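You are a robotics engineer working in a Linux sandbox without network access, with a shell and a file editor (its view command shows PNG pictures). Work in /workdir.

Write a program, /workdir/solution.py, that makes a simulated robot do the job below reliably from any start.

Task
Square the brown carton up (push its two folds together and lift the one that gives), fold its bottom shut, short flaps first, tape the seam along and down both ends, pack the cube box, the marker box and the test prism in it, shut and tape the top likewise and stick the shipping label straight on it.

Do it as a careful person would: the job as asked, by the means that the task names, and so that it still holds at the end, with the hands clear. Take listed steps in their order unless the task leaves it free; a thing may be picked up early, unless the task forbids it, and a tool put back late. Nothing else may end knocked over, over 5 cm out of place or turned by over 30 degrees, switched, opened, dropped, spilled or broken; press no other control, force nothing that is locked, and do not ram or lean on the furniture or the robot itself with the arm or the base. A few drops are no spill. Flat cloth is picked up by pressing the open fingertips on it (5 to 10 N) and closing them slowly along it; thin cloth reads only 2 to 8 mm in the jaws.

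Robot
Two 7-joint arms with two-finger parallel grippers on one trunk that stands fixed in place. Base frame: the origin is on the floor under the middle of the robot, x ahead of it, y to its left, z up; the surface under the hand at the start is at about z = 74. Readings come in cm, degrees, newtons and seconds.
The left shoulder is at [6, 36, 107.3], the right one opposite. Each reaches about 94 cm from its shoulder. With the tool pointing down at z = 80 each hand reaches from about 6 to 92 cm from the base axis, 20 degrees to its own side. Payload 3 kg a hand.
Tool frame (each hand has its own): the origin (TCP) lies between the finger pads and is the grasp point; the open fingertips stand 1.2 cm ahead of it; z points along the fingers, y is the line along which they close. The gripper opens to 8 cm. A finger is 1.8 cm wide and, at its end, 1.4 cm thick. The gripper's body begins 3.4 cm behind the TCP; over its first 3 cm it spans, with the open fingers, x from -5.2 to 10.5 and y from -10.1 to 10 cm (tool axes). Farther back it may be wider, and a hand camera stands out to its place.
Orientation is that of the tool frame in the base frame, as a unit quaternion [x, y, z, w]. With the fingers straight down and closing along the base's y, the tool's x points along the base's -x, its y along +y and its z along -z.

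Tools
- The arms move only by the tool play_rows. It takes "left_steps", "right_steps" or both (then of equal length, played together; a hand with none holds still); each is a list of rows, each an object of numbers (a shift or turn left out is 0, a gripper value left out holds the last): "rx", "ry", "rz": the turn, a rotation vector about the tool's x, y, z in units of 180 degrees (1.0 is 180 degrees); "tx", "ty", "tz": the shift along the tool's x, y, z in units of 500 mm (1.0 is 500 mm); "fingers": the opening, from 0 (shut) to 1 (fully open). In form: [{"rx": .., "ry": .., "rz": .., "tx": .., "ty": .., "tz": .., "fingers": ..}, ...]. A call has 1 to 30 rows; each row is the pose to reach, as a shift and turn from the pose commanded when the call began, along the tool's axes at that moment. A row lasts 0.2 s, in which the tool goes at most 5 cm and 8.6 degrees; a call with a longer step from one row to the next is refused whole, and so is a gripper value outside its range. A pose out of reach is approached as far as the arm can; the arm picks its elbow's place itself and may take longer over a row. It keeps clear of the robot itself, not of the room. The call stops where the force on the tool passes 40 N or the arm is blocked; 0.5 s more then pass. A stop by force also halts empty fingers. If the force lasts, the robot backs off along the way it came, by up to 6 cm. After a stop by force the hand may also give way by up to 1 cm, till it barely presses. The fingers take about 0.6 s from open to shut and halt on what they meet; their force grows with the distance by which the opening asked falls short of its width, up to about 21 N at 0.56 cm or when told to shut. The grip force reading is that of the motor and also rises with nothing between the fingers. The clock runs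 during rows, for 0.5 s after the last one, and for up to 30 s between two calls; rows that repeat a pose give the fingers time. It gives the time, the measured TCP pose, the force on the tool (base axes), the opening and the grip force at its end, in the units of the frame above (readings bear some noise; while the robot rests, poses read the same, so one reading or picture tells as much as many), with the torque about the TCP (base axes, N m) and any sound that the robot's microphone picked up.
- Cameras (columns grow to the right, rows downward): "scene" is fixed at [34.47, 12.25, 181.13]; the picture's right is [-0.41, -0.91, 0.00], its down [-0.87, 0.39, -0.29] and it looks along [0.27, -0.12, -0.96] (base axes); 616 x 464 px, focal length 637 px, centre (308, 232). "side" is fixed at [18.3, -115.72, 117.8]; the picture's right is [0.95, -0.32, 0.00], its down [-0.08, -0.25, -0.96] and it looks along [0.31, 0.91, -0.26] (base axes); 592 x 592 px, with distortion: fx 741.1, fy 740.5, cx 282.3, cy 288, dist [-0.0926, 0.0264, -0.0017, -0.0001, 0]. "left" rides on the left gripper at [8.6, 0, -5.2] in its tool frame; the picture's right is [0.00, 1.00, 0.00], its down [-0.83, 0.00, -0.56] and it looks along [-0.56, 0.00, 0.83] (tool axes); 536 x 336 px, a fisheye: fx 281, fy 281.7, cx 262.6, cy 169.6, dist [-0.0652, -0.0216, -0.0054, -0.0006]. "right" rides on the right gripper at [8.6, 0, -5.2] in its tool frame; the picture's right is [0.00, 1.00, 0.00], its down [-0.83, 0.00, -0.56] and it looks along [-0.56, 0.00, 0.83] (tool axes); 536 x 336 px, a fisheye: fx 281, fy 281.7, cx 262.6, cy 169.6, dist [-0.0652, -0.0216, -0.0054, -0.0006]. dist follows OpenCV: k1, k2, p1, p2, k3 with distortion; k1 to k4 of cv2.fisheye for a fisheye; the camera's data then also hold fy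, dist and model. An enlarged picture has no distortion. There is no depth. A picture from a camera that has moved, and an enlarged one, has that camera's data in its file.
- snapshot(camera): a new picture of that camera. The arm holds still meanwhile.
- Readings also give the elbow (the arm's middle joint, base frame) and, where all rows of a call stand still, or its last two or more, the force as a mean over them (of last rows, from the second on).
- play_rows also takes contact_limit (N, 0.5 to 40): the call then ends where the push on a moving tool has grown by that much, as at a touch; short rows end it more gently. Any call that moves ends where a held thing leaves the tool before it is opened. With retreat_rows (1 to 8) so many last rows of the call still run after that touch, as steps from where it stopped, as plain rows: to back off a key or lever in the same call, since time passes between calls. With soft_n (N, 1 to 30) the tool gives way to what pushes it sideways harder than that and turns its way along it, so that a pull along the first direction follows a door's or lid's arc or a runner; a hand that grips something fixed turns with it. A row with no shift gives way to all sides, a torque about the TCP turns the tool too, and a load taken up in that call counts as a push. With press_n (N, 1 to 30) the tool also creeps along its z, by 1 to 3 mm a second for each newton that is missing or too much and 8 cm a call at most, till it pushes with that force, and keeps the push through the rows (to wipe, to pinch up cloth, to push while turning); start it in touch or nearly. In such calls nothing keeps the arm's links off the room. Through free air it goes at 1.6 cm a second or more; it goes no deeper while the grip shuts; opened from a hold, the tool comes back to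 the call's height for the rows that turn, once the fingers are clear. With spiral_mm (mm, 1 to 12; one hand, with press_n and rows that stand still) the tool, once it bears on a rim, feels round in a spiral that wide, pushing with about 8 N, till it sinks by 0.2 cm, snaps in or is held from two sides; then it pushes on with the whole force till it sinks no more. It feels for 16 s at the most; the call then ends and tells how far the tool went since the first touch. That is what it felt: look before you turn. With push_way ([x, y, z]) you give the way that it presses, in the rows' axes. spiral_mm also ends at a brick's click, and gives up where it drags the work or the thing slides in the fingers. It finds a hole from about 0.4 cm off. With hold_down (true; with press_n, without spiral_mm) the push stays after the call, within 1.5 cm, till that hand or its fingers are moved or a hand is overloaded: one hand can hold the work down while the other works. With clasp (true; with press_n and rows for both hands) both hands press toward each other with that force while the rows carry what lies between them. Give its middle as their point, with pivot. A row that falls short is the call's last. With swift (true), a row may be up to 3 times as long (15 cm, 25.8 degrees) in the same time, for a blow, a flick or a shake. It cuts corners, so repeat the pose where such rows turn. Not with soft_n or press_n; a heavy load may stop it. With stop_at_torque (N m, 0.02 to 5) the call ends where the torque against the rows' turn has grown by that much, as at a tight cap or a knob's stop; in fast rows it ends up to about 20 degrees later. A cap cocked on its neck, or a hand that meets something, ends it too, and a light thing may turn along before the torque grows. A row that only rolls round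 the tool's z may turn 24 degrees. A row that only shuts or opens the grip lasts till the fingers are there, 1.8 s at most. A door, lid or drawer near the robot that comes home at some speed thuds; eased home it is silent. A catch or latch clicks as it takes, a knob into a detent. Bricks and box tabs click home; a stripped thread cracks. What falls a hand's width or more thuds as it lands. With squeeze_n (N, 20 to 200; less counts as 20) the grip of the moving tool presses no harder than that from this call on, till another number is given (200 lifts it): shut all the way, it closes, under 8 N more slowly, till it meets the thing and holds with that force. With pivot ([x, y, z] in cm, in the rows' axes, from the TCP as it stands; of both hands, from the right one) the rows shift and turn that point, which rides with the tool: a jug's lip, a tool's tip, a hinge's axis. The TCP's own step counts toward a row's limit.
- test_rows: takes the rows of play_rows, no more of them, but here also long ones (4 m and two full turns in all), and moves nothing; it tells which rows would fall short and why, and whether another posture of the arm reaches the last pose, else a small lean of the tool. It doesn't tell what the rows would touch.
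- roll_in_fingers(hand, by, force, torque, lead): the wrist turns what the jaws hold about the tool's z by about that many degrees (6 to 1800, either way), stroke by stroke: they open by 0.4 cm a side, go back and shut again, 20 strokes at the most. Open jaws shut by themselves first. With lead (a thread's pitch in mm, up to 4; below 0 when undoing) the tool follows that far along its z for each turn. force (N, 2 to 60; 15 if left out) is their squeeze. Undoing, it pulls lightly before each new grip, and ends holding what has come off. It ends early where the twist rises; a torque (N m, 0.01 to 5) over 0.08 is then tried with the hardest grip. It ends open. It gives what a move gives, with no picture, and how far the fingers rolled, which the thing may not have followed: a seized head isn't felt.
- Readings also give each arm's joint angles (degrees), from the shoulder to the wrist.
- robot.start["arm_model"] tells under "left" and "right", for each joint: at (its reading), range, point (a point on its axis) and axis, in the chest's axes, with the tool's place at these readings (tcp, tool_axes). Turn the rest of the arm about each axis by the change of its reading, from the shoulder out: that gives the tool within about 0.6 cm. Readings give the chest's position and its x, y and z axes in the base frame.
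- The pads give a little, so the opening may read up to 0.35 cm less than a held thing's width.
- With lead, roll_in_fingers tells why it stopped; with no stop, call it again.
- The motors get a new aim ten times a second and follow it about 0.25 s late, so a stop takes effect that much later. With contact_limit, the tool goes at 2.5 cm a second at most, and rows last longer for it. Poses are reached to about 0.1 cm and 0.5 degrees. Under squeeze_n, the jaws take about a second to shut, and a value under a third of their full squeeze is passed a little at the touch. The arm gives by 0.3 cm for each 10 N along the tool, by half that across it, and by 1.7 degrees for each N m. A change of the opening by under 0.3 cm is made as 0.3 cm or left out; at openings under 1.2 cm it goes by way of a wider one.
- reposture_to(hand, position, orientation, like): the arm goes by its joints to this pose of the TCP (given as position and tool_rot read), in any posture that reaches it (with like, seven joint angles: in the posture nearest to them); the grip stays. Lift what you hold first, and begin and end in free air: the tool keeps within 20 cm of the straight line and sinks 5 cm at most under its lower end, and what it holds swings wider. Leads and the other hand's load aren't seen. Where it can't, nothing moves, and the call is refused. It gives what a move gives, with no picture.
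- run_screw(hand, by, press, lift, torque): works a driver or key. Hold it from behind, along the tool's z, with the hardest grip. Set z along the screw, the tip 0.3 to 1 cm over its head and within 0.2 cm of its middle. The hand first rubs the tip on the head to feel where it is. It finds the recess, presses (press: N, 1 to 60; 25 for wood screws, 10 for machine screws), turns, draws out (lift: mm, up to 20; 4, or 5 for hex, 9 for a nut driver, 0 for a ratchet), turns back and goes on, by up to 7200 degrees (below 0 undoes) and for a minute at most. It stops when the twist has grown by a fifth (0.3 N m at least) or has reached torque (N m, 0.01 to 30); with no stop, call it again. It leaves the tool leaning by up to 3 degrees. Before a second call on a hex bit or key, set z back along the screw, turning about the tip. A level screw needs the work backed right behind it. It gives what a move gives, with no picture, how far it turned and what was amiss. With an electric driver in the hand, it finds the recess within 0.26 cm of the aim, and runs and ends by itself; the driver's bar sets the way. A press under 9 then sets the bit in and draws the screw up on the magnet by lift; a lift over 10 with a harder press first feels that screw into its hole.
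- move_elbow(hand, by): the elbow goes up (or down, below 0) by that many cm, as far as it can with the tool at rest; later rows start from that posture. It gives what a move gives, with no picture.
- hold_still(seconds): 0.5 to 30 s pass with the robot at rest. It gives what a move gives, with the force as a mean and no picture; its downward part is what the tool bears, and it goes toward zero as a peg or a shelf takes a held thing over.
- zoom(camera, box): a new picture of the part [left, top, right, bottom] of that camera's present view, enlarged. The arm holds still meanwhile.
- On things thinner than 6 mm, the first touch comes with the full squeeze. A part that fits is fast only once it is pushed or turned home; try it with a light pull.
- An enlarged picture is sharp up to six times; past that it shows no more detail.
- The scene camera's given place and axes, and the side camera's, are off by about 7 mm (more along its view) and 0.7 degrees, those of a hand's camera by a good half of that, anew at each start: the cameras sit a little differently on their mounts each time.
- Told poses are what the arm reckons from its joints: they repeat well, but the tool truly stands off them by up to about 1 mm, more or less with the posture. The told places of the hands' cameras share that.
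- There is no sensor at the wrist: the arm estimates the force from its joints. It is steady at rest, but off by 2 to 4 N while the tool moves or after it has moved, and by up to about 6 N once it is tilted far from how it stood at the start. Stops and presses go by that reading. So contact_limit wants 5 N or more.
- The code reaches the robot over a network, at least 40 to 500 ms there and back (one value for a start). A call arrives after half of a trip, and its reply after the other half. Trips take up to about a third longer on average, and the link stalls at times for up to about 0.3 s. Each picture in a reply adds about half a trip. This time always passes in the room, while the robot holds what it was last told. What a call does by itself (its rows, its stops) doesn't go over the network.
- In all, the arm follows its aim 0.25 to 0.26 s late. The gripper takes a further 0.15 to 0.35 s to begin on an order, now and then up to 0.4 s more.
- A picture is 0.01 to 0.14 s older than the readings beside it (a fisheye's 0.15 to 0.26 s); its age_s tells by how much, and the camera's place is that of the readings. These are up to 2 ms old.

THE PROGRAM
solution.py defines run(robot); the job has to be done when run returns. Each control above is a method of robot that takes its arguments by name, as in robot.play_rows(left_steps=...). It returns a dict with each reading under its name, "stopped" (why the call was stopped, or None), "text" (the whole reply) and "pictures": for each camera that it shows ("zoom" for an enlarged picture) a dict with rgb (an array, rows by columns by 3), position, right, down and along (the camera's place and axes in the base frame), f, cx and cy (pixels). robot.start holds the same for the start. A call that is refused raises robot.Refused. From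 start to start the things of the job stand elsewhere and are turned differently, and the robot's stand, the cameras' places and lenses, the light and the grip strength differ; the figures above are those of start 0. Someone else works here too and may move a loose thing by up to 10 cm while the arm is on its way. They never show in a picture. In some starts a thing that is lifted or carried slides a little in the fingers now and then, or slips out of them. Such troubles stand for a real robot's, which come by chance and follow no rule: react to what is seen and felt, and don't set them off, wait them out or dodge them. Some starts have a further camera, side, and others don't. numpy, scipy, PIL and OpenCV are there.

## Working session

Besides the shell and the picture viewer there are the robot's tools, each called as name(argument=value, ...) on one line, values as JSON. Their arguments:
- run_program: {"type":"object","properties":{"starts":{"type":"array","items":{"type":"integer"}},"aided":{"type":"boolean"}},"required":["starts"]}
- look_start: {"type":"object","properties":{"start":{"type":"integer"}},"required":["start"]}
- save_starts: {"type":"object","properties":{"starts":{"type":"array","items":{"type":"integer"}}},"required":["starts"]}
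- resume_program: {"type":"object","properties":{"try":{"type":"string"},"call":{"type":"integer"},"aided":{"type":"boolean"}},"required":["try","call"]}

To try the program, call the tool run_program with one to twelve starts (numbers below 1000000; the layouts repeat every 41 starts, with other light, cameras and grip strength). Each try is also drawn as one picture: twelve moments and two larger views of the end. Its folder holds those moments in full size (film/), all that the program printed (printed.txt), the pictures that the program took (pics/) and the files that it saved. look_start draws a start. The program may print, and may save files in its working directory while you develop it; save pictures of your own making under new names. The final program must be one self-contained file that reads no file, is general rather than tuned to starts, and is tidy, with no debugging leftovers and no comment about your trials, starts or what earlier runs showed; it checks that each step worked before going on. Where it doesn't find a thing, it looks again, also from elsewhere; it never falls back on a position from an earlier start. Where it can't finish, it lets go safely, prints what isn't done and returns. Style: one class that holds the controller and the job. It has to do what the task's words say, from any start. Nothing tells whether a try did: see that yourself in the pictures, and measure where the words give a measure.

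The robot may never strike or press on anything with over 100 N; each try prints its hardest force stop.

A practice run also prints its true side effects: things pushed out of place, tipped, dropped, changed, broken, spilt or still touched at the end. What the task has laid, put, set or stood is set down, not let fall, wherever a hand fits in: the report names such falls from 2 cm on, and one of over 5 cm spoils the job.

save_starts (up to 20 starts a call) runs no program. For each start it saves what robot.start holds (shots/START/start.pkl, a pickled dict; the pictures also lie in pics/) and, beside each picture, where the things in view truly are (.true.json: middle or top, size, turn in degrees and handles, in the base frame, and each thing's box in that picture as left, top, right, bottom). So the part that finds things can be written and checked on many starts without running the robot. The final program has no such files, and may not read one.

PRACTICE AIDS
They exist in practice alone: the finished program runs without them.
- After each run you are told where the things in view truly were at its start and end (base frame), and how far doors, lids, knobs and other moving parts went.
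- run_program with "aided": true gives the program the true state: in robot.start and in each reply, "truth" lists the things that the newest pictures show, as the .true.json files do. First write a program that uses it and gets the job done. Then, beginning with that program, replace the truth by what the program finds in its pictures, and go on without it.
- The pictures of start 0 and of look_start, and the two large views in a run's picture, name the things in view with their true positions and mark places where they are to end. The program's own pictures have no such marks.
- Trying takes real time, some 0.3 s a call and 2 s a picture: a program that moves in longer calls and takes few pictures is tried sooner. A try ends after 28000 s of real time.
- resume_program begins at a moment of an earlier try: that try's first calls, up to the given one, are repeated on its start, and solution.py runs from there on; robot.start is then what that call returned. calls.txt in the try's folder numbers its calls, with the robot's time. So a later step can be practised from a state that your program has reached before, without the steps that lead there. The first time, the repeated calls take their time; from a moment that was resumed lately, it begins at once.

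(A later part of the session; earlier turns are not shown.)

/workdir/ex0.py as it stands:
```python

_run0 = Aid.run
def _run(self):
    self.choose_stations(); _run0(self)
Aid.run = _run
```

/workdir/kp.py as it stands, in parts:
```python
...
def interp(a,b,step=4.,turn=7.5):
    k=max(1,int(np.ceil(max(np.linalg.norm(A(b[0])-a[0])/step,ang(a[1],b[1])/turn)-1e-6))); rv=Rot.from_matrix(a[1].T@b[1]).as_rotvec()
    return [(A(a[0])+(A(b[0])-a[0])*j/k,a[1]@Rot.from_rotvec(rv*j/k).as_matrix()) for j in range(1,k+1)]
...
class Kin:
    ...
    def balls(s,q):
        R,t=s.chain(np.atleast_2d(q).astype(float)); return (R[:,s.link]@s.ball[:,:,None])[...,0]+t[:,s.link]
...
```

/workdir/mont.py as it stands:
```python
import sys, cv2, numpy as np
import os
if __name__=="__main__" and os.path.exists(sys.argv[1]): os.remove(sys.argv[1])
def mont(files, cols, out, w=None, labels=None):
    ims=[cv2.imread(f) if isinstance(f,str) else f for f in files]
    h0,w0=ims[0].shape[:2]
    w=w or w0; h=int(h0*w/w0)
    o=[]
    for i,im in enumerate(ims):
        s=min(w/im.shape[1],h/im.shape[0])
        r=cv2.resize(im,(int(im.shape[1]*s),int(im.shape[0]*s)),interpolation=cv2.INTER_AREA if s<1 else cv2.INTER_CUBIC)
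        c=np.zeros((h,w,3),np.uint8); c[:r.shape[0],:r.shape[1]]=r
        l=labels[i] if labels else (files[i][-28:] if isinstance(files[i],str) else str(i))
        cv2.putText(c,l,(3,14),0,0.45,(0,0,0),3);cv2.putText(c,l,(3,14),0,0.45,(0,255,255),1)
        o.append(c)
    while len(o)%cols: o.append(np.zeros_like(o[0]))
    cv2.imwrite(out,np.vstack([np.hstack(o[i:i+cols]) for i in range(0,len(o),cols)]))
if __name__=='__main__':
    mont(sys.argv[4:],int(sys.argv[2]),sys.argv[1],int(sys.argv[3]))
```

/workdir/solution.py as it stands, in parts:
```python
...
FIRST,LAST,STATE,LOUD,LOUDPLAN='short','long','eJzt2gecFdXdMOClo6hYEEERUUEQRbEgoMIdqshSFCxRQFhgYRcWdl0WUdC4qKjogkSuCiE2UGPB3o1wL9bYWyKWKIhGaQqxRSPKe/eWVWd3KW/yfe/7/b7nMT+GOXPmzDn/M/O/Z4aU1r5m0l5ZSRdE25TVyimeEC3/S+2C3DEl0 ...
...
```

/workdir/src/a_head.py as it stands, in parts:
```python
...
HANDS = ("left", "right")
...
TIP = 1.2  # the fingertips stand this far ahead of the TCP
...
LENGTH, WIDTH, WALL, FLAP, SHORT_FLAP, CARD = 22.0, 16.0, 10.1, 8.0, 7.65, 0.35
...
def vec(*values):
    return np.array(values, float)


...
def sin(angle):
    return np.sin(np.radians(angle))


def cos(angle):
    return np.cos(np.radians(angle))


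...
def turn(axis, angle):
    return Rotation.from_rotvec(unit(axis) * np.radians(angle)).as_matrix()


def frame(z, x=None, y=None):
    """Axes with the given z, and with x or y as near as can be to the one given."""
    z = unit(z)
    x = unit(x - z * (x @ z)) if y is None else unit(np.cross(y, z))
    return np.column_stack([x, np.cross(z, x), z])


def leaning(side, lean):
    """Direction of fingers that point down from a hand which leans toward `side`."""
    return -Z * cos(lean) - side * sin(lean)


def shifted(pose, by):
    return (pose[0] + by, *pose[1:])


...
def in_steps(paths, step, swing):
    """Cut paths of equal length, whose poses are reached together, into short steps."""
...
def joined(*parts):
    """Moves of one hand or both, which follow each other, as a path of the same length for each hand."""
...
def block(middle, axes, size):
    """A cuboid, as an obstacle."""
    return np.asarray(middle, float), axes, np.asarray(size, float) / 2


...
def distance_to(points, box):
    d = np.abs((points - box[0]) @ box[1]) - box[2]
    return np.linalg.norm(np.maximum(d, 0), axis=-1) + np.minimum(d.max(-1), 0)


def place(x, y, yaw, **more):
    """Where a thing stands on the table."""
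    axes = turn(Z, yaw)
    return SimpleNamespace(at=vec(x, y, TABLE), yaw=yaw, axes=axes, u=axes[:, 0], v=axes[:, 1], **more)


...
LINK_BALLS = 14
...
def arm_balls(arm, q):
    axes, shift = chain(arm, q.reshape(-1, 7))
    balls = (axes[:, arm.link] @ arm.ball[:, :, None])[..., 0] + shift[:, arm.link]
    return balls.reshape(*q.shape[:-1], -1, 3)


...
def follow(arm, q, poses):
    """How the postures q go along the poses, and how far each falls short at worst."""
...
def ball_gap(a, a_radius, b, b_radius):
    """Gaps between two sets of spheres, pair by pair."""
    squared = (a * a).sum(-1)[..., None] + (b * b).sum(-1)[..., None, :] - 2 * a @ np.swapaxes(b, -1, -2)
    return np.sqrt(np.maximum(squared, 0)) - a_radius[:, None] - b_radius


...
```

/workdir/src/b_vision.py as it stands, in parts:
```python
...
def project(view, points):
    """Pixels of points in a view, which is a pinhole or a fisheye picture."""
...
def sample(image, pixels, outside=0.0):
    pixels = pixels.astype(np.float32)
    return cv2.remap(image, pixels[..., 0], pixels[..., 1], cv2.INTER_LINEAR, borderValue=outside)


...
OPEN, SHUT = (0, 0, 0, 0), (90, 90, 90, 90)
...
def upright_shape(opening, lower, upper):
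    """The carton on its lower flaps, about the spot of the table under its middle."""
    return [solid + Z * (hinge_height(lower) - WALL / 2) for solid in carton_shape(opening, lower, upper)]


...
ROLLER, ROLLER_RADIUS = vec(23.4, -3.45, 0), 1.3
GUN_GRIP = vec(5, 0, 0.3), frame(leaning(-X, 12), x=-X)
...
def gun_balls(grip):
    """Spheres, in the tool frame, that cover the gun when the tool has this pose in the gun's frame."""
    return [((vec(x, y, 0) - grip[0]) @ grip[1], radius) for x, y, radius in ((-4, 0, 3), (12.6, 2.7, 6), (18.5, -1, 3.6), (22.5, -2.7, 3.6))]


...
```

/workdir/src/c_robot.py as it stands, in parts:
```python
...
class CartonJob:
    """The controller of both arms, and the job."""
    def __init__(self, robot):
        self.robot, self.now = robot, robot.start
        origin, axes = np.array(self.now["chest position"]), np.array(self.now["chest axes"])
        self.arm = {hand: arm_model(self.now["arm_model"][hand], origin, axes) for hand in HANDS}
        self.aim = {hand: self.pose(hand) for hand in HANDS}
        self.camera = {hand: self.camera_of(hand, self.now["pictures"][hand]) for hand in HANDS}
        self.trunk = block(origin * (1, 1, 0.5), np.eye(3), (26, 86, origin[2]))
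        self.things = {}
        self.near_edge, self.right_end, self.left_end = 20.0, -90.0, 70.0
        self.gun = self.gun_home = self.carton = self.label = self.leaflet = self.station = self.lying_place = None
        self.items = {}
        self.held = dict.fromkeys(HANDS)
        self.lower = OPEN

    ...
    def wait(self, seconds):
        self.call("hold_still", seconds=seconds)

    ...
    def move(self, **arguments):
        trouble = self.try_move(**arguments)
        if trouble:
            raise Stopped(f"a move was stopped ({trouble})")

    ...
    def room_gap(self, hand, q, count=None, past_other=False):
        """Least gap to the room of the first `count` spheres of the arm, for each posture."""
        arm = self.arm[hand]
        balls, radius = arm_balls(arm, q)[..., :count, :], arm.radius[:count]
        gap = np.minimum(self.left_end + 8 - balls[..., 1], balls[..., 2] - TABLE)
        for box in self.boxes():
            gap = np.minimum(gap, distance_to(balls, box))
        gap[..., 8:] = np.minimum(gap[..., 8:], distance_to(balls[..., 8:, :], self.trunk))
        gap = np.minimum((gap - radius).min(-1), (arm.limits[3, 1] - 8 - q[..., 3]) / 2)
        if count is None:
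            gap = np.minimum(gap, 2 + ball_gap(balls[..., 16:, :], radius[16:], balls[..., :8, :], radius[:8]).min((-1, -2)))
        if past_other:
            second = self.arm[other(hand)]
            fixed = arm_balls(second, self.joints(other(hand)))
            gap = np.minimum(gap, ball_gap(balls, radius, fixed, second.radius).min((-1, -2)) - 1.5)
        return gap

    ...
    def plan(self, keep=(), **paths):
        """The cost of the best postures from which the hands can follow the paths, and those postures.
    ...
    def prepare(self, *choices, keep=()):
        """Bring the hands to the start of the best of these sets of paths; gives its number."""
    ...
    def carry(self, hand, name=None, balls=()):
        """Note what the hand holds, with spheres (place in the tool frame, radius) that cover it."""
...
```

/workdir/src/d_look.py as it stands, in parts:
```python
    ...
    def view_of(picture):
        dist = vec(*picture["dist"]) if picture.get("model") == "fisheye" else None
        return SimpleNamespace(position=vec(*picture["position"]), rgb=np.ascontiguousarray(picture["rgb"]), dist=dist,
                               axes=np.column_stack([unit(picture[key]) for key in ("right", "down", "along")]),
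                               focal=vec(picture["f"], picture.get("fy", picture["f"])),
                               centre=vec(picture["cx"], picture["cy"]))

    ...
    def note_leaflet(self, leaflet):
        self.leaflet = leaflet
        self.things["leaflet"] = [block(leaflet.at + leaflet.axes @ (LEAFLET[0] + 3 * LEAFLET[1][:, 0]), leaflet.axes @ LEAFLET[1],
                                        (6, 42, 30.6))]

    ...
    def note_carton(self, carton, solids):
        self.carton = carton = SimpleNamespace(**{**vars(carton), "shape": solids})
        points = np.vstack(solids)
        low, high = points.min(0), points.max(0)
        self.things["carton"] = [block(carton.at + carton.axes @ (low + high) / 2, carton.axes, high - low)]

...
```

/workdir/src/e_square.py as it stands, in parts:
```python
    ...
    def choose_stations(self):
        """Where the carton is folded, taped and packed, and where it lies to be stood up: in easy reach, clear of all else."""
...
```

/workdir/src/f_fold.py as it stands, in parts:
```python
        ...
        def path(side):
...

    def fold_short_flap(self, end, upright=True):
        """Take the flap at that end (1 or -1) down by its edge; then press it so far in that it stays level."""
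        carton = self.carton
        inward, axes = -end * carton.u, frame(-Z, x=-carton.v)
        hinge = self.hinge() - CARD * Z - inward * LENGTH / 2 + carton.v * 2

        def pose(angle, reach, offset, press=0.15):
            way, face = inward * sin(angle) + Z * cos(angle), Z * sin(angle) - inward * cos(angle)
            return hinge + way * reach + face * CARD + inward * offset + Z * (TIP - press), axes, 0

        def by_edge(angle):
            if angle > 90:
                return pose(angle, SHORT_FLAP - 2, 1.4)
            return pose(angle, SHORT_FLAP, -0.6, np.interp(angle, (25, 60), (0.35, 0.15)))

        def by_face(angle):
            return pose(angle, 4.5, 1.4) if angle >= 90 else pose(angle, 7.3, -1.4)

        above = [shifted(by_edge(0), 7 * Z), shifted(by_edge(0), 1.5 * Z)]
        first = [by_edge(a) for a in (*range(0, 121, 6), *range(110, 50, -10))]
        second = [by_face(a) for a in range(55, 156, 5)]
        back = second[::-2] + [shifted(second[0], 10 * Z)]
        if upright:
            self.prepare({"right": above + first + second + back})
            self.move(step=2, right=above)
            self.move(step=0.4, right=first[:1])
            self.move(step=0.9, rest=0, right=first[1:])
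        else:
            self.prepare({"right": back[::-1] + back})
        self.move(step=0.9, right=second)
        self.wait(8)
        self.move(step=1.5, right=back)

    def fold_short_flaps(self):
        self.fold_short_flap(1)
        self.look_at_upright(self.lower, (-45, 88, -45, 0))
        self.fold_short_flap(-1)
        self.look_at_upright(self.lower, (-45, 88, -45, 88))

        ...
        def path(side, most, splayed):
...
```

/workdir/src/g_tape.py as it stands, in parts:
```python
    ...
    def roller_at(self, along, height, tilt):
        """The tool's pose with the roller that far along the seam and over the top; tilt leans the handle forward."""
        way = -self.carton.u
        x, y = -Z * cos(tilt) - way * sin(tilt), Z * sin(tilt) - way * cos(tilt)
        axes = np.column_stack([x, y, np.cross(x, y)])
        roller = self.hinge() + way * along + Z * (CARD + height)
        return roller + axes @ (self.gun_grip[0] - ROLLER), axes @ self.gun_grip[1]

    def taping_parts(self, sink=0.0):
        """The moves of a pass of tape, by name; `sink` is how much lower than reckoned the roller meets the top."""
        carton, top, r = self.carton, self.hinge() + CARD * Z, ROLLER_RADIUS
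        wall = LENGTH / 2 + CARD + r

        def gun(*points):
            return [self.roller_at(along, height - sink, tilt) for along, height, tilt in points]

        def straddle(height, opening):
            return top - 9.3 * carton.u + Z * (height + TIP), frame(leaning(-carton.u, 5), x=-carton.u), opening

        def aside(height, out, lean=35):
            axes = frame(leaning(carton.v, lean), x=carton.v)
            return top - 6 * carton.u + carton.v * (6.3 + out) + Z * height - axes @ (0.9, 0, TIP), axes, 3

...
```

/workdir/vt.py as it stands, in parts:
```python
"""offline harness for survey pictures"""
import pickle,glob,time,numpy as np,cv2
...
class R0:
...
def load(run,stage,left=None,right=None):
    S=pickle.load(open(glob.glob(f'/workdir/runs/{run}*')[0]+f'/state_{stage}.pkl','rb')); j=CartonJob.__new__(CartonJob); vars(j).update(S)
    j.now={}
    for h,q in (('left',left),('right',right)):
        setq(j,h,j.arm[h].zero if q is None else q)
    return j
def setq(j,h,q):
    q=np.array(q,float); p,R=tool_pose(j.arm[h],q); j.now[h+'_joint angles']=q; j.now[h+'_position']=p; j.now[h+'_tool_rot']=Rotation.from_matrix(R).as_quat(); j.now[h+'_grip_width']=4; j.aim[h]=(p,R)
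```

```bash
cd /workdir; ls runs/045_start0/pics | tail -3; python - <<'E'
s=open('src/f_fold.py').read()
a=s.index('    def fold_short_flap(self, end'); b=s.index('    def fold_short_flaps(self):')
s=s[:a]+'''    def fold_short_flap(self, end, upright=True):
        """Take the flap at that end (1 or -1) down by its edge; then pinch it toward its wall, so that it stays level."""
        carton = self.carton
        inward, axes = -end * carton.u, frame(-Z, x=-carton.v)
        hinge = self.hinge() - CARD * Z - inward * LENGTH / 2 + carton.v * 2

        def pose(angle, reach, offset, opening=0.0, press=0.15):
            way, face = inward * sin(angle) + Z * cos(angle), Z * sin(angle) - inward * cos(angle)
            return hinge + way * reach + face * CARD + inward * (offset - opening / 2) + Z * (TIP - press), axes, opening

        def by_edge(angle):
            if angle > 90:
                return pose(angle, SHORT_FLAP - 2, 1.4)
            return pose(angle, SHORT_FLAP, -0.6, press=np.interp(angle, (25, 60), (0.35, 0.15)))

        def by_face(angle):
            if angle < 90:
                return pose(angle, 5.8, -1.4, 6.5)
            return pose(angle, 4.4, 0, np.interp(angle, (132, 150), (6.5, 2.8)))

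        above = [shifted(by_edge(0), 7 * Z), shifted(by_edge(0), 1.5 * Z)]
        first = [by_edge(a) for a in (*range(0, 121, 6), *range(110, 50, -10))] + [shifted(by_edge(60), 1.5 * Z)]
        second = [by_face(a) for a in (*range(50, 131, 5), *range(132, 151, 3))]
        back = second[::-2] + [shifted(second[0], 10 * Z)]
        if upright:
            self.prepare({"right": above + first + second + back})
            self.move(step=2, right=above)
            self.move(step=0.4, right=first[:1])
            self.move(step=0.9, right=first[1:] + [(*first[-1][:2], 6.5)])
        else:
            self.prepare({"right": back[::-1] + back})
        self.move(step=0.9, right=second)
        self.wait(8)
        self.move(step=1.5, right=back)

'''+s[b:]
open('src/f_fold.py','w').write(s)
E
```

```text
151_zoom.png
154_right.json
154_right.png
```

View /workdir/runs/045_start0/pics/154_right.png

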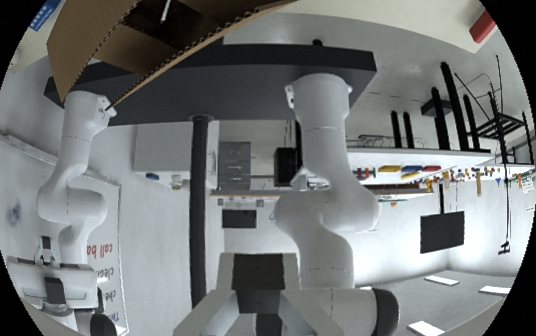

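```bash
cd /workdir; python - <<'E'
import json,numpy as np,cv2
d=json.load(open('runs/045_start0/pics/154_right.json')); print(d)
K=np.array([[d['f'],0,d['cx']],[0,d.get('fy',d['f']),d['cy']],[0,0,1.]]); R=np.array([d['right'],d['down'],d['along']]).T
for name,p in dict(pole=(200,118),poleL=(191,120),poleR=(209,120),rbase=(322,75),lbase=(85,92),plate_corner=(372,52),plate2=(376,72),back=(230,121)).items():
    u=cv2.fisheye.undistortPoints(np.array([[p]],float),K,np.array(d['dist']))[0,0]; r=R@[*u,1]; o=np.array(d['position'])
    print(name,(o+r*(74-o[2])/r[2]).round())
E
```

```text
{'position': [71.74, -19.91, 109.64], 'right': [0.0026, -1.0, 0.0015], 'down': [-0.189, 0.001, 0.982], 'along': [-0.982, -0.0028, -0.189], 'f': 281.0, 'cx': 262.6, 'cy': 169.6, 'fy': 281.7, 'dist': [-0.0652, -0.0216, -0.0054, -0.0006], 'model': 'fisheye', 'age_s': 0.176}
pole [-18.   2.  74.]
poleL [-20.   5.  74.]
poleR [-20.  -1.  74.]
rbase [ 12. -35.  74.]
lbase [10. 33. 74.]
plate_corner [ 24. -44.  74.]
plate2 [ 16. -49.  74.]
back [-22.  -9.  74.]
```

```bash
cd /workdir; python - <<'E'
s=open('src/c_robot.py').read()
s=s.replace('''        self.trunk = block(origin * (1, 1, 0.5), np.eye(3), (26, 86, origin[2]))
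''','''        self.columns = [block(arm.point[0] - 15 * Z, np.eye(3), (16, 16, 44)) for arm in self.arm.values()]
        self.columns.append(block(origin - 20 * X, np.eye(3), (12, 12, 200)))
''')
s=s.replace('''        gap[..., 8:] = np.minimum(gap[..., 8:], distance_to(balls[..., 8:, :], self.trunk))
''','''        for i, column in enumerate(self.columns):
            first = 7 if i == HANDS.index(hand) else 0
            gap[..., first:] = np.minimum(gap[..., first:], distance_to(balls[..., first:, :], column))
''')
open('src/c_robot.py','w').write(s)
s=open('vt.py').read()
s=s.replace("    j.now={}\n","    j.now={}; j.columns=CartonJob(R0(0)).columns\n")
open('vt.py','w').write(s)
s=open('ex0.py').read()
s=s.replace("    self.choose_stations(); _run0(self)","""    self.columns = [block(arm.point[0] - 15 * Z, np.eye(3), (16, 16, 44)) for arm in self.arm.values()] + [block((-20, 0, 107), np.eye(3), (12, 12, 200))]
    if FIRST in ("stand", "square"): self.choose_stations()
    _run0(self)""")
open('ex0.py','w').write(s)
E
cat > /tmp/p.py <<'E'
import sys; sys.path.insert(0,'/workdir')
from vt import *
j=load('044_start0','short',[34,-31,-2,139,3,64,-26],[16,-44,-12,147,-2,71,-51])
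j.things={}
G={'b12':GUN_GRIP,'n25':(vec(5,0,.3),frame(leaning(-X,25),x=X))}
for gname in sys.argv[1:]:
  j.gun_grip=G[gname]; j.carry('right','tape gun',gun_balls(j.gun_grip))
  for yaw in (-35,-50,-65,-80):
    for y in (-10,-20):
      o=f'{gname} yaw {yaw} y {y}: '
      for x in (42,48,55,62,68):
        o+=f' {x}:'
        for lower in (OPEN,SHUT):
            j.lower=lower; j.note_carton(place(x,y,yaw),upright_shape(90,lower,SHUT)); parts=j.taping_parts()
            P=sum((p.get('right',[]) for p in parts.values()),[])
            o+='%4.0f'%min(999,j.plan(right=P)[0])
      print(o,flush=True)
E
export OMP_NUM_THREADS=1 OPENBLAS_NUM_THREADS=1; python /tmp/p.py b12 > /tmp/a.txt & python /tmp/p.py n25 > /tmp/b.txt; wait; cat /tmp/a.txt /tmp/b.txt
```

```text
b12 yaw -35 y -10:  42: 252 398 48: 644 961 55: 999 999 62: 999 999 68: 999 967
b12 yaw -35 y -20:  42: 999 999 48: 999 999 55: 999 999 62: 900 955 68: 429 486
b12 yaw -50 y -10:  42:  19 122 48:   7  86 55:  16 155 62: 451 999 68: 482 929
b12 yaw -50 y -20:  42:  95 550 48: 254 402 55: 689 926 62: 941 999 68: 961 999
b12 yaw -65 y -10:  42:  28 327 48:  17 250 55:  15 274 62:  12 306 68:   8 155
b12 yaw -65 y -20:  42:  68 459 48:  16 164 55:  11 105 62:  11 105 68:  46 284
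b12 yaw -80 y -10:  42: 312 897 48: 337 993 55: 276 819 62: 186 662 68: 139 680
b12 yaw -80 y -20:  42:  81 788 48:  25 162 55:  39 141 62:  17 135 68:  10 135
n25 yaw -35 y -10:  42:  10  37 48:  22 185 55:  84 507 62: 367 936 68: 411 999
n25 yaw -35 y -20:  42: 110 673 48: 187 671 55: 382 999 62: 367 999 68: 999 999
n25 yaw -50 y -10:  42:  67  25 48:  97 120 55: 163 178 62:  71 209 68:  41 341
n25 yaw -50 y -20:  42:  32 107 48:  33  47 55: 106 282 62: 126 599 68: 196 605
n25 yaw -65 y -10:  42:   7  22 48:   6   4 55:  16   6 62:  22  13 68:  16  21
n25 yaw -65 y -20:  42:  46  61 48:  19  28 55:  57  59 62:  34  44 68:  16  26
n25 yaw -80 y -10:  42:  33  72 48:  12  22 55:  10  17 62:   9  13 68:   6  12
n25 yaw -80 y -20:  42:  58  75 48:   5  20 55:   2   6 62:  13   5 68: 176   5
```

```bash
cd /workdir; cat > /tmp/p.py <<'E'
import sys; sys.path.insert(0,'/workdir')
from vt import *
j=load('044_start0','short',[34,-31,-2,139,3,64,-26],[16,-44,-12,147,-2,71,-51])
j.things={}
G={'b12':GUN_GRIP,'n25':(vec(5,0,.3),frame(leaning(-X,25),x=X))}
def info(h,poses,q):
    P=in_steps({h:poses},4.5,9)[h]; tr,sh=follow(j.arm[h],q[None],P); tr=tr[:,0]; arm=j.arm[h]
    B=arm_balls(arm,tr)[:,:14]; tb=(B[...,2]-74-arm.radius[:14]); 
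    col=[(distance_to(B[:,7*(i==1):],c)-arm.radius[7*(i==1):14]).min() for i,c in enumerate(j.columns)]
    return f'short {sh[0]:.1f} gap {j.room_gap(h,tr,LINK_BALLS).min():.1f} table {tb.min():.1f}@{np.unravel_index(tb.argmin(),tb.shape)[1]} col {np.round(col)} sp {np.abs(np.diff(tr,axis=0)).max():.0f}\n'+'\n'.join('        '+str(q.round()) for q in tr[np.linspace(0,len(tr)-1,7).astype(int)])
for gname,x,y,yaw,lower in (('b12',55,-10,-50,OPEN),('b12',55,-10,-50,SHUT),('b12',55,-20,-65,SHUT),('n25',55,-10,-65,OPEN),('n25',55,-10,-65,SHUT),('n25',55,-20,-80,SHUT)):
    j.gun_grip=G[gname]; j.carry('right','tape gun',gun_balls(j.gun_grip))
    j.lower=lower; j.note_carton(place(x,y,yaw),upright_shape(90,lower,SHUT)); parts=j.taping_parts()
    P=sum((p.get('right',[]) for p in parts.values()),[])
    c,t=j.plan(right=P); print(gname,x,y,yaw,lower[0],round(c),info('right',P,t['right'][0]))
E
python /tmp/p.py
```

```text
b12 55 -10 -50 0 16 short 0.3 gap 8.3 table 15.4@11 col [16. 14.  8.] sp 22
        [ 107.  -56.  -92.  106. -154.  -11.  -85.]
        [ 119.  -83. -112.   89. -145.  -27.  -76.]
        [ 105.  -63.  -90.  117. -156.   -1.  -87.]
        [ 107.  -64.  -79.  141. -155.   27.  -80.]
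        [ 122.  -32.  -66.  148. -144.   55.  -92.]
        [ 134.   17.  -71.  144. -139.   50.  -63.]
        [ 112.  -44.  -57.  143. -134.   41.  -88.]
b12 55 -10 -50 90 155 short 1.7 gap 6.9 table 7.6@11 col [21. 14. 24.] sp 9
        [ -72.   67.   85.  110. -164.   -5.  -87.]
        [ -60.   94.   68.   83. -154.  -28.  -76.]
        [ -74.   74.   85.  120. -164.    3.  -90.]
        [ -69.   82.   89.  144. -164.   34.  -92.]
        [ -39.   58.   91.  152. -161.   74. -105.]
        [ -12.   50.   66.  147. -164.   88. -101.]
        [ -55.   58.  108.  149. -147.   55.  -90.]
b12 55 -20 -65 90 105 short 1.2 gap 4.2 table 6.7@11 col [24. 11. 26.] sp 10
        [ -95.   69.   90.  124. -160.    2.  -92.]
        [ -85.   96.   68.  101. -153.  -19.  -83.]
        [ -95.   76.   88.  133. -164.   11.  -92.]
        [ -85.   83.   90.  153. -164.   42.  -91.]
        [ -47.   59.   92.  155. -157.   84. -105.]
        [ -20.   53.   68.  149. -161.   97. -103.]
        [ -61.   68.  108.  154. -146.   70.  -96.]
n25 55 -10 -65 0 16 short 0.1 gap 9.1 table 12.8@10 col [ 9. 16. 24.] sp 17
        [ -91.   68.  103.  133. -106.   25.   45.]
        [-89.  94.  75. 128. -83.   8.  30.]
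        [ -89.   62.   99.  136. -119.   22.   65.]
        [ -71.   59.  107.  143. -128.   44.   89.]
        [ -31.   23.   96.  132. -112.   67.   78.]
        [   6.   33.   64.  128. -120.   84.   77.]
        [ -58.   31.  119.  130. -105.   54.   83.]
n25 55 -10 -65 90 6 short 0.0 gap 9.1 table 9.6@11 col [ 9. 16. 24.] sp 14
        [ -88.   44.   90.  126. -142.    4.   93.]
        [ -74.   83.   63.  106. -142.  -17.   96.]
        [ -84.   54.   90.  133. -146.   15.   94.]
        [ -67.   52.   97.  144. -142.   41.  105.]
        [ -14.   26.   77.  133. -119.   71.   87.]
        [  12.   43.   56.  127. -127.   90.   81.]
        [ -52.   26.  109.  134. -113.   51.   95.]
n25 55 -20 -80 90 6 short 0.0 gap 6.5 table 8.4@11 col [14. 13. 25.] sp 12
        [-112.   55.   99.  141. -133.   14.   79.]
        [-100.   87.   63.  121. -137.   -9.   83.]
        [-106.   64.   96.  146. -141.   26.   84.]
        [ -81.   62.  101.  153. -140.   54.  100.]
        [ -26.   34.   84.  135. -117.   83.   85.]
        [   2.   46.   59.  127. -124.   97.   82.]
        [ -57.   37.  111.  138. -113.   67.   94.]
```

```bash
cd /workdir; sed -i 's/def aside(height, out, lean=35):/def aside(height, out, lean=27):/; s/carton.v \* (6.3 + out)/carton.v * (7.1 + out)/' src/g_tape.py; cat > /tmp/p.py <<'E'
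import sys; sys.path.insert(0,'/workdir')
from vt import *
j=load('044_start0','short',[34,-31,-2,139,3,64,-26],[16,-44,-12,147,-2,71,-51])
j.things={}
j.gun_grip=(vec(5,0,.3),frame(leaning(-X,25),x=X))
class Got(Exception): pass
def prep(*choices,keep=()): raise Got(min(j.plan(**p)[0] for p in choices))
j.prepare=prep
def cost(f):
    try: f()
    except Got as e: return '%4.0f'%min(999,e.args[0])
for yaw in map(int,sys.argv[1:]):
    for y in (-6,-12,-18):
      o=f'yaw {yaw} y {y:3d}: '
      for x in (42,50,58,66):
        o+=f' |{x}:'
        j.note_leaflet(place(max(72,x+24),-12,0))
        for lower in (OPEN,SHUT):
            j.lower=lower; j.note_carton(place(x,y,yaw,flaps=(-45,88,-45,88)),upright_shape(90,lower,SHUT))
            j.carry('right','tape gun',gun_balls(j.gun_grip)); o+=cost(j.tape); j.carry('right')
            o+=cost(j.fold_long_flaps)
      print(o,flush=True)
E
export OMP_NUM_THREADS=1 OPENBLAS_NUM_THREADS=1; python /tmp/p.py -56 -62 > /tmp/a.txt & python /tmp/p.py -68 -75 > /tmp/b.txt; wait; cat /tmp/a.txt /tmp/b.txt
```

```text
yaw -56 y  -6:  |42:  45  24  31  32 |50:  98  16  31   9 |58:  93  19  74  16 |66: 637 999 472 999
yaw -56 y -12:  |42:  70  46  42  78 |50: 131  10  51  11 |58:  82  14 117  13 |66: 847 999 746 999
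yaw -56 y -18:  |42:  52  83 134 393 |50: 118   9 133  22 |58: 166 999 177  10 |66: 999 999 999 999
yaw -62 y  -6:  |42:  41  37  43  40 |50:  47  22  25  19 |58:  68  31  42  27 |66: 999 999 621 999
yaw -62 y -12:  |42:  45  49  57  76 |50:  38  16  32  17 |58: 312  19  58  19 |66: 999 999 999 999
yaw -62 y -18:  |42:  59  97  61 465 |50: 108  12  42  29 |58: 568 999 230 999 |66: 999 999 999 999
yaw -68 y  -6:  |42:  91  42  47  35 |50:  48  32  46  28 |58: 326  36  60  39 |66: 999 999 999 999
yaw -68 y -12:  |42:  40  57  67  71 |50:  34  27  33  18 |58: 604 999 282  31 |66: 999 999 999 999
yaw -68 y -18:  |42:  63  92  70 440 |50:  52  19  43  37 |58: 999 999 657 999 |66: 999 999 999 999
yaw -75 y  -6:  |42: 113  44  82  39 |50:  81  42  68  43 |58: 798  56 577  37 |66: 999 999 999 999
yaw -75 y -12:  |42:  61  66  88  69 |50:  62  44  55  35 |58: 851 999 759 999 |66: 999 999 999 999
yaw -75 y -18:  |42:  81  88 119 330 |50: 304  39  75  46 |58: 999 999 999 999 |66: 999 999 999 999
```

```bash
cd /workdir; cat > /tmp/xe.py <<'E'
import sys; sys.path.insert(0,'/workdir')
from vt import *
ims=[]
for n in range(40):
    s=R0(n).start; v=CartonJob.view_of(s['pictures']['scene']); 
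    xs=np.arange(15,100,.5); ys=np.arange(60,-80,-.5)
    P=np.stack(np.meshgrid(xs[::-1],ys,[74.],indexing='ij'),-1)[:,:,0]
    im=sample(v.rgb,project(v,P))[:,:,::-1].copy()
    for x in (30,40,50,60,70,80,90): cv2.line(im,(0,int((99.5-x)*2)),(12 if x!=50 else 280,int((99.5-x)*2)),(0,0,255),1)
    cv2.line(im,(120,0),(120,170),(255,0,0),1)
    cv2.putText(im,str(n),(240,20),0,.6,(0,255,255),2); ims.append(im)
cv2.imwrite('/workdir/v/a.png',np.vstack([np.hstack(ims[i:i+5]) for i in range(0,40,5)]))
E
python /tmp/xe.py
```

```text
(no output)
```

View /workdir/v/a.png

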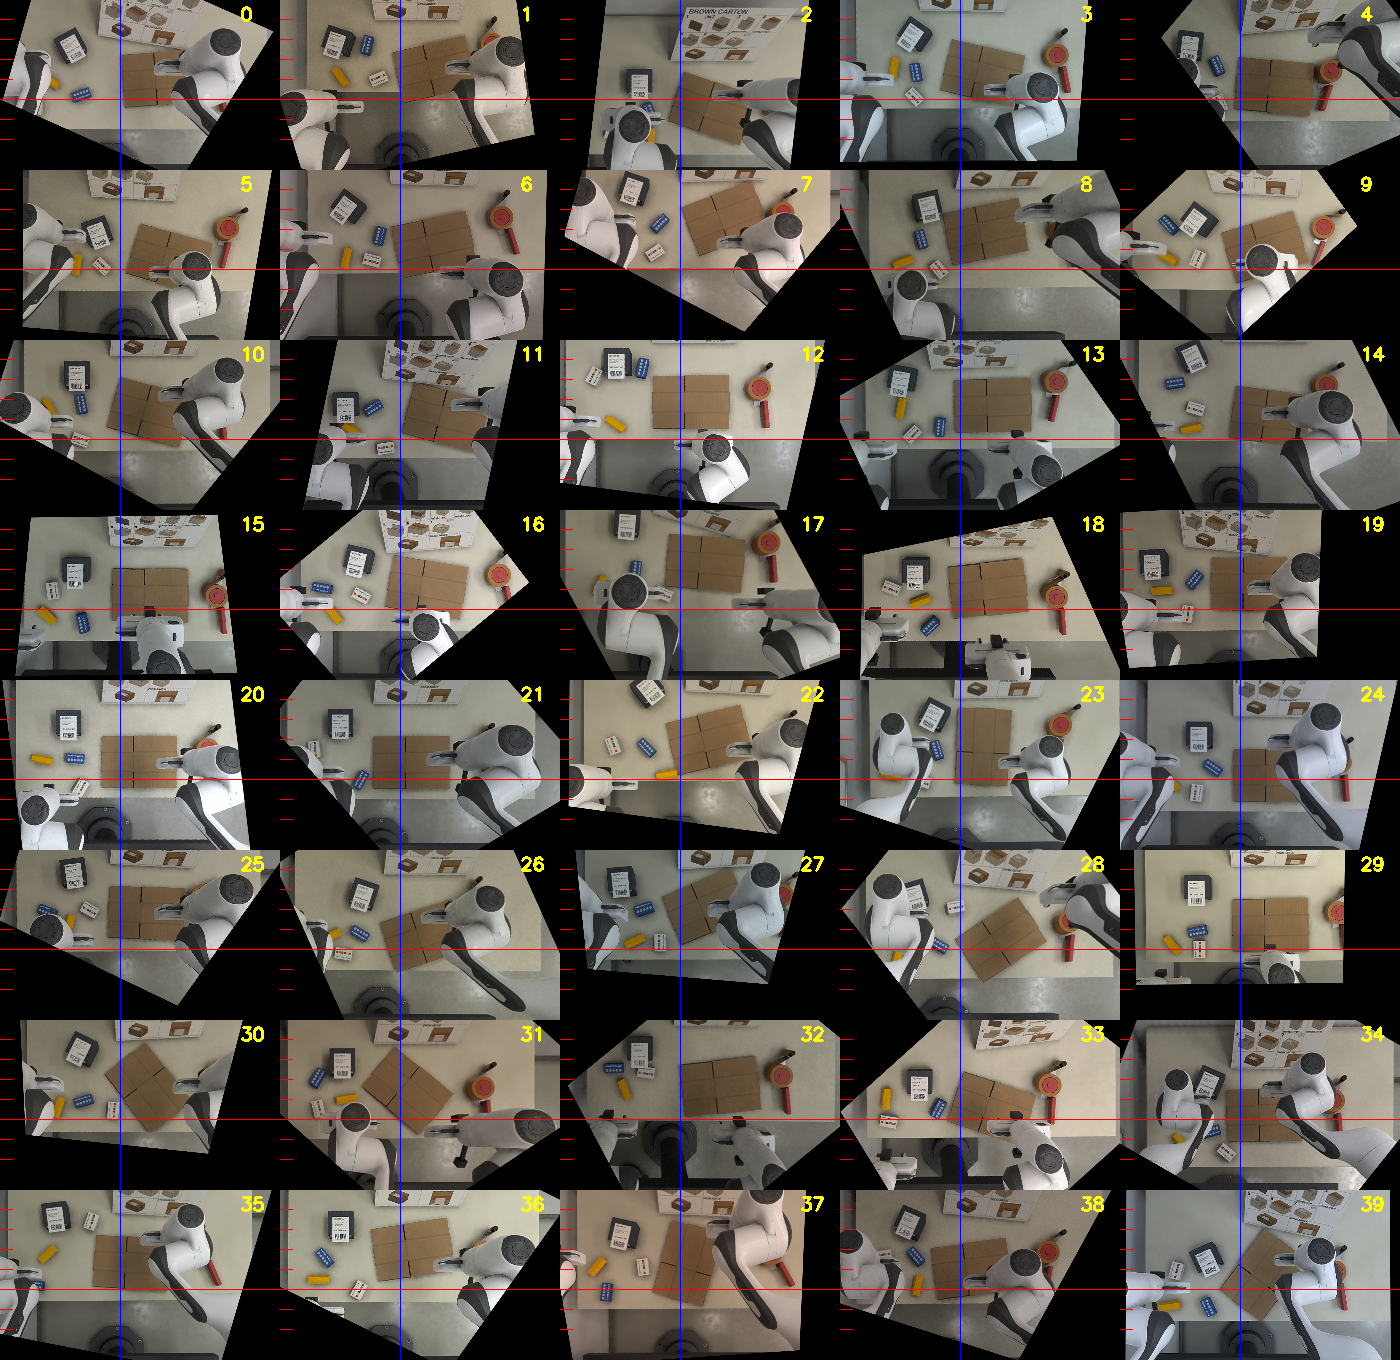

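```bash
cd /workdir; python - <<'E'
s=open('src/g_tape.py').read()
a=s.index('    def taping_parts(self')
s=s[:a]+'''    def straddle(self, along, height, opening):
        """The left fingertips over both long flaps, that far along the seam."""
        way = -self.carton.u
        return self.hinge() + way * along + Z * (CARD + height + TIP), frame(leaning(way, 5), x=way), opening

    def taping_parts(self, sink=0.0):
        """The moves of a pass of tape, by name; `sink` is how much lower than reckoned the roller meets the top."""
        r = ROLLER_RADIUS
        wall = LENGTH / 2 + CARD + r

        def gun(*points):
            return {"right": [self.roller_at(along, height - sink, tilt) for along, height, tilt in points]}

        def hold(*points):
            return {"left": [self.straddle(*point) for point in points]}

        return {
            "above": {**hold((9.3, 10, 7.5)), **gun((-wall - 5, 6, 0))},
            "close": hold((9.3, 5, 7.5), (9.3, 2, 7.5), (9.3, 0.3, 5)),
            "hold": hold((9.3, -0.8, 5)),
            "lower": gun((-wall - 3, -3, -30), (-wall - 1.2, -5.8, -47)),
            "first end": gun((-wall + 0.7, -5.8, -47), (-wall + 0.7, -0.5, -47), (-wall + 0.7, r + 0.6, -47)),
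            "over": gun((-wall + 1, r + 0.7, -3), (-10.6, r + 0.7, -3)),
            "touch": gun((-10.6, r - 1.2, -3)),
            "first half": gun((-10.6, r - 0.35, -3), (1, r - 0.35, -3)),
            "give way": hold((10, 3, 5), (18, 6, 8), (42, 22, 8)),
            "second half": gun((10.5, r - 0.3, -3)),
            "round": gun((10.8, r + 0.3, 0), (wall, r + 0.3, 25), (wall + 0.5, r - 0.3, 65), (wall + 0.4, -0.8, 65)),
            "come back": hold((20, 28, 8), (2, 14, 8), (0, 1, 8)),
            "hold again": hold((0, -0.6, 8)),
            "second end": gun((wall - 0.7, -1, 65), (wall - 0.7, -7.5, 65)),
            "cut": gun((wall - 0.7, -7.5, 38), (wall + 3, -7.5, 38), (wall + 4, -4, 60)),
            "let go": hold((2, 14, 8), (20, 28, 8)),
        }
'''
open('src/g_tape.py','w').write(s)
E
cat > /tmp/p.py <<'E'
import sys; sys.path.insert(0,'/workdir')
from vt import *
j=load('044_start0','short',[34,-31,-2,139,3,64,-26],[16,-44,-12,147,-2,71,-51])
j.things={}
j.gun_grip=(vec(5,0,.3),frame(leaning(-X,25),x=X))
j.carry('right','tape gun',gun_balls(j.gun_grip))
for yaw in map(int,sys.argv[1:]):
    for y in (-8,-14,-20,-25):
      o=f'yaw {yaw} y {y:3d}: '
      for x in (46,52,58,64):
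        o+=f' |{x}:'
        j.note_leaflet(place(max(72,x+24),-12,0))
        for lower in (OPEN,SHUT):
            j.lower=lower; j.note_carton(place(x,y,yaw,flaps=(-45,88,-45,88)),upright_shape(90,lower,SHUT))
            p=j.taping_parts(); P=sum((q.get('right',[]) for q in p.values()),[])
            c,t=j.plan(right=P); o+='%4.0f'%min(c,999)
            setq(j,'right',t['right'][-1])
            c2,t=j.plan(keep=('right',),left=[p['come back']['left'][1],p['hold again']['left'][0]],right=[p['second end']['right'][0],*p['second end']['right'],*p['cut']['right']]) if 0 else j.plan(**joined(*list(p.values())[:8]))
            c3,t=j.plan(**joined({'right':p['round']['right'][-1:],'left':p['come back']['left'][1:]},*list(p.values())[12:15]))
            o+='/%-3.0f/%-3.0f'%(min(c2,999),min(c3,999)); setq(j,'right',[16,-44,-12,147,-2,71,-51])
      print(o,flush=True)
E
export OMP_NUM_THREADS=1 OPENBLAS_NUM_THREADS=1; python /tmp/p.py -70 -80 > /tmp/a.txt & python /tmp/p.py -90 -100 > /tmp/b.txt; wait; cat /tmp/a.txt /tmp/b.txt
```

```text
yaw -70 y  -8:  |46:  12/13 /36   20/18 /32  |52:   7/12 /31   16/18 /29  |58:   3/12 /48    8/14 /26  |64:  11/14 /67    5/14 /53 
yaw -70 y -14:  |46:   5/13 /23   18/19 /28  |52:   8/13 /35    4/13 /24  |58:  17/13 /57    6/14 /40  |64:  17/12 /70   12/14 /62 
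yaw -70 y -20:  |46:  22/14 /25   31/19 /30  |52:  15/13 /29   15/13 /28  |58:  17/13 /53   45/12 /49  |64:  20/12 /66   20/12 /42 
yaw -70 y -25:  |46:  34/13 /28  157/18 /36  |52:  42/13 /28   61/12 /43  |58:  33/12 /48   46/12 /48  |64:  24/12 /999  35/12 /999
yaw -80 y  -8:  |46:  45/17 /72   54/44 /64  |52:  10/14 /44   79/19 /34  |58:  11/14 /88   19/15 /35  |64:   7/14 /106  15/15 /84 
yaw -80 y -14:  |46:  12/16 /50   30/34 /31  |52:   5/14 /64   11/18 /27  |58:   7/13 /82   11/14 /74  |64:   6/13 /128  10/14 /112
yaw -80 y -20:  |46:  14/16 /33   32/31 /29  |52:   2/12 /45    6/14 /39  |58:   2/12 /101   6/14 /86  |64:   8/13 /118   5/14 /141
yaw -80 y -25:  |46:  28/14 /30   44/28 /35  |52:  15/14 /62   12/14 /70  |58:  13/13 /106  10/14 /134 |64:  31/12 /999  14/14 /999
yaw -90 y  -8:  |46:  68/65 /72  395/152/52  |52:  16/29 /87  391/33 /50  |58:  14/21 /113 308/22 /97  |64:  13/18 /108 202/28 /91 
yaw -90 y -14:  |46:  35/40 /67   78/81 /60  |52:  12/18 /63   82/27 /81  |58:  13/13 /78   29/16 /85  |64:  12/20 /124  56/26 /125
yaw -90 y -20:  |46:  24/29 /89   83/67 /63  |52:   9/14 /92   20/21 /81  |58:  10/15 /115  16/14 /127 |64:  13/14 /999  14/15 /133
yaw -90 y -25:  |46:  21/24 /105  55/55 /51  |52:   3/13 /113  16/19 /123 |58:   4/13 /131  12/16 /117 |64:  11/14 /999  12/16 /999
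yaw -100 y  -8:  |46: 996/999/39  999/999/12  |52: 341/120/27  999/425/70  |58: 210/73 /111 942/580/62  |64: 246/53 /999 746/466/999
yaw -100 y -14:  |46: 349/363/79  999/797/52  |52:  47/62 /128 570/87 /105 |58:  17/34 /134 550/47 /102 |64:  18/34 /110 452/84 /108
yaw -100 y -20:  |46:  78/90 /95  999/586/56  |52:  21/30 /112  69/52 /121 |58:  12/14 /78  167/22 /121 |64:  16/25 /999 192/32 /139
yaw -100 y -25:  |46:  47/55 /135 293/243/66  |52:  15/19 /126  41/38 /86  |58:  14/18 /999  67/18 /120 |64:  19/20 /999  19/23 /999
```

```bash
cd /workdir; python - <<'E'
s=open('src/g_tape.py').read()
a=s.index('            "give way"')
s=s[:a]+'''            "change": {"left": [self.straddle(10.5, 3, 5), shifted(self.straddle(15, 5, 0), 10 * self.carton.v), aside(4, 4), aside(1, 0)]},
            "steady": {"left": [aside(-0.75, 0)]},
            "second half": gun((10.8, r - 0.35, -3)),
            "round": gun((11, r + 0.3, 0), (wall, r + 0.3, 25), (wall + 0.5, r - 0.3, 65), (wall + 0.4, -0.8, 65)),
            "second end": gun((wall - 0.7, -1, 65), (wall - 0.7, -7.5, 65)),
            "cut": gun((wall - 0.7, -7.5, 38), (wall + 3, -7.5, 38)),
            "leave": {"left": [aside(4, 3), aside(12, 6)], **gun((wall + 4, -3, 35), (wall + 4, 6, 15))},
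        }
'''
s=s.replace('''        return {
            "above"''','''        def aside(height, out):
            u, v = self.carton.u, self.carton.v
            axes = turn(v, -GAMMA) @ frame(leaning(v, LAM), x=v)
            corner = axes @ (0.9, 1.4 * np.sign(-axes[2, 1]), TIP)
            return self.hinge() - ALONG * u + v * (7 + out) + Z * (CARD + height) - corner, axes, 0

        return {
            "above"''')
open('src/g_tape.py','w').write(s)
E
cat > /tmp/p.py <<'E'
import sys; sys.path.insert(0,'/workdir')
import vt
from vt import *
j=load('044_start0','short',[34,-31,-2,139,3,64,-26],[16,-44,-12,147,-2,71,-51])
j.things={}
j.gun_grip=(vec(5,0,.3),frame(leaning(-X,25),x=X))
j.carry('right','tape gun',gun_balls(j.gun_grip))
vt.GAMMA,vt.LAM,vt.ALONG=map(float,sys.argv[1:4]); print(sys.argv)
for yaw in (-68,-78):
    for y in (-8,-14,-20):
      o=f'yaw {yaw} y {y:3d}: '
      for x in (46,52,58,64):
        o+=f' |{x}:'
        j.note_leaflet(place(max(72,x+24),-12,0))
        for lower in (OPEN,SHUT):
            j.lower=lower; j.note_carton(place(x,y,yaw,flaps=(-45,88,-45,88)),upright_shape(90,lower,SHUT))
            p=j.taping_parts(); P=joined(*p.values())
            c,t=j.plan(**P); o+='%4.0f'%min(c,999)
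            L,R=arm_balls(j.arm['left'],t['left']),arm_balls(j.arm['right'],t['right']); G=ball_gap(L,j.arm['left'].radius,R,j.arm['right'].radius); G[:,14:,14:]=99
            i=np.unravel_index(G.argmin(),G.shape); o+='(%.0f %d,%d,%d)'%(G.min(),*i)
      print(o,flush=True)
E
export OMP_NUM_THREADS=1 OPENBLAS_NUM_THREADS=1; python /tmp/p.py 40 30 8 > /tmp/a.txt & python /tmp/p.py 55 30 8 > /tmp/b.txt; wait; cat /tmp/a.txt /tmp/b.txt
```

```text
['/tmp/p.py', '40', '30', '8']
yaw -68 y  -8:  |46:  20(1 53,9,25)  26(1 57,11,26) |52:  23(-0 53,9,25)  23(1 57,11,26) |58:  49(-1 53,9,25)  24(0 53,9,25) |64:  35(-3 53,9,25)  27(-1 53,9,25)
yaw -68 y -14:  |46:  28(0 53,9,25)  40(1 57,11,26) |52:  46(1 58,10,26)  23(1 57,11,26) |58:  41(-1 53,9,25)  28(-0 53,9,25) |64:  41(-2 54,9,25)  40(-2 53,9,25)
yaw -68 y -20:  |46:  42(-0 53,9,25)  58(1 57,11,26) |52:  84(1 58,11,26)  45(1 58,11,26) |58:  55(-2 53,9,25)  57(1 55,9,25) |64:  44(-1 56,9,25)  52(-2 53,9,25)
yaw -78 y  -8:  |46:  54(-0 53,9,25)  53(1 57,11,26) |52:  30(-2 53,9,25)  43(0 53,9,25) |58:  30(-3 53,9,25)  35(-2 53,9,25) |64:  40(-4 54,9,25)  38(-3 54,9,25)
yaw -78 y -14:  |46:  28(-1 53,9,25)  42(1 57,11,26) |52:  27(-1 53,9,25)  28(-0 53,9,25) |58:  28(-3 53,9,25)  31(-2 53,9,25) |64: 194(-4 54,9,25)  62(-3 54,9,25)
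yaw -78 y -20:  |46:  29(-1 53,9,25)  61(1 53,9,25) |52:  26(-2 53,9,25)  24(-1 53,9,25) |58:  65(-2 56,9,25)  26(-2 53,9,25) |64: 879(-5 57,9,25) 370(-4 54,9,25)
['/tmp/p.py', '55', '30', '8']
yaw -68 y  -8:  |46:  30(-1 27,10,19)  61(0 59,11,26) |52:  27(0 59,11,26)  32(0 59,11,26) |58:  51(0 59,11,26)  28(0 59,11,26) |64:  34(0 57,9,25)  28(0 59,11,26)
yaw -68 y -14:  |46:  35(1 59,11,26)  53(0 59,11,26) |52:  50(0 59,11,26)  29(0 59,11,26) |58:  43(0 59,11,26)  30(1 59,11,26) |64:  35(0 57,9,25)  38(0 66,10,25)
yaw -68 y -20:  |46:  42(1 59,11,26)  64(0 59,11,26) |52:  82(1 59,11,26)  45(1 66,10,25) |58:  53(1 59,11,26)  55(1 59,11,26) |64:  38(0 57,9,25)  49(1 59,11,26)
yaw -78 y  -8:  |46:  59(1 59,11,26)  64(0 59,11,26) |52:  33(0 59,11,26)  48(0 59,11,26) |58:  32(-0 55,9,25)  36(0 59,11,26) |64:  43(-2 55,9,25)  40(-1 55,9,25)
yaw -78 y -14:  |46:  31(0 59,11,26)  50(0 59,11,26) |52:  26(1 57,9,25)  31(0 59,11,26) |58:  27(-1 57,9,25)  30(-1 57,9,25) |64:  38(-3 57,9,25)  37(-1 55,9,25)
yaw -78 y -20:  |46:  28(1 59,11,26)  62(0 66,10,25) |52:  24(1 59,11,26)  25(1 59,11,26) |58:  58(-1 57,9,25)  23(-1 57,9,25) |64: 135(-3 58,9,25)  45(-3 57,9,25)
```

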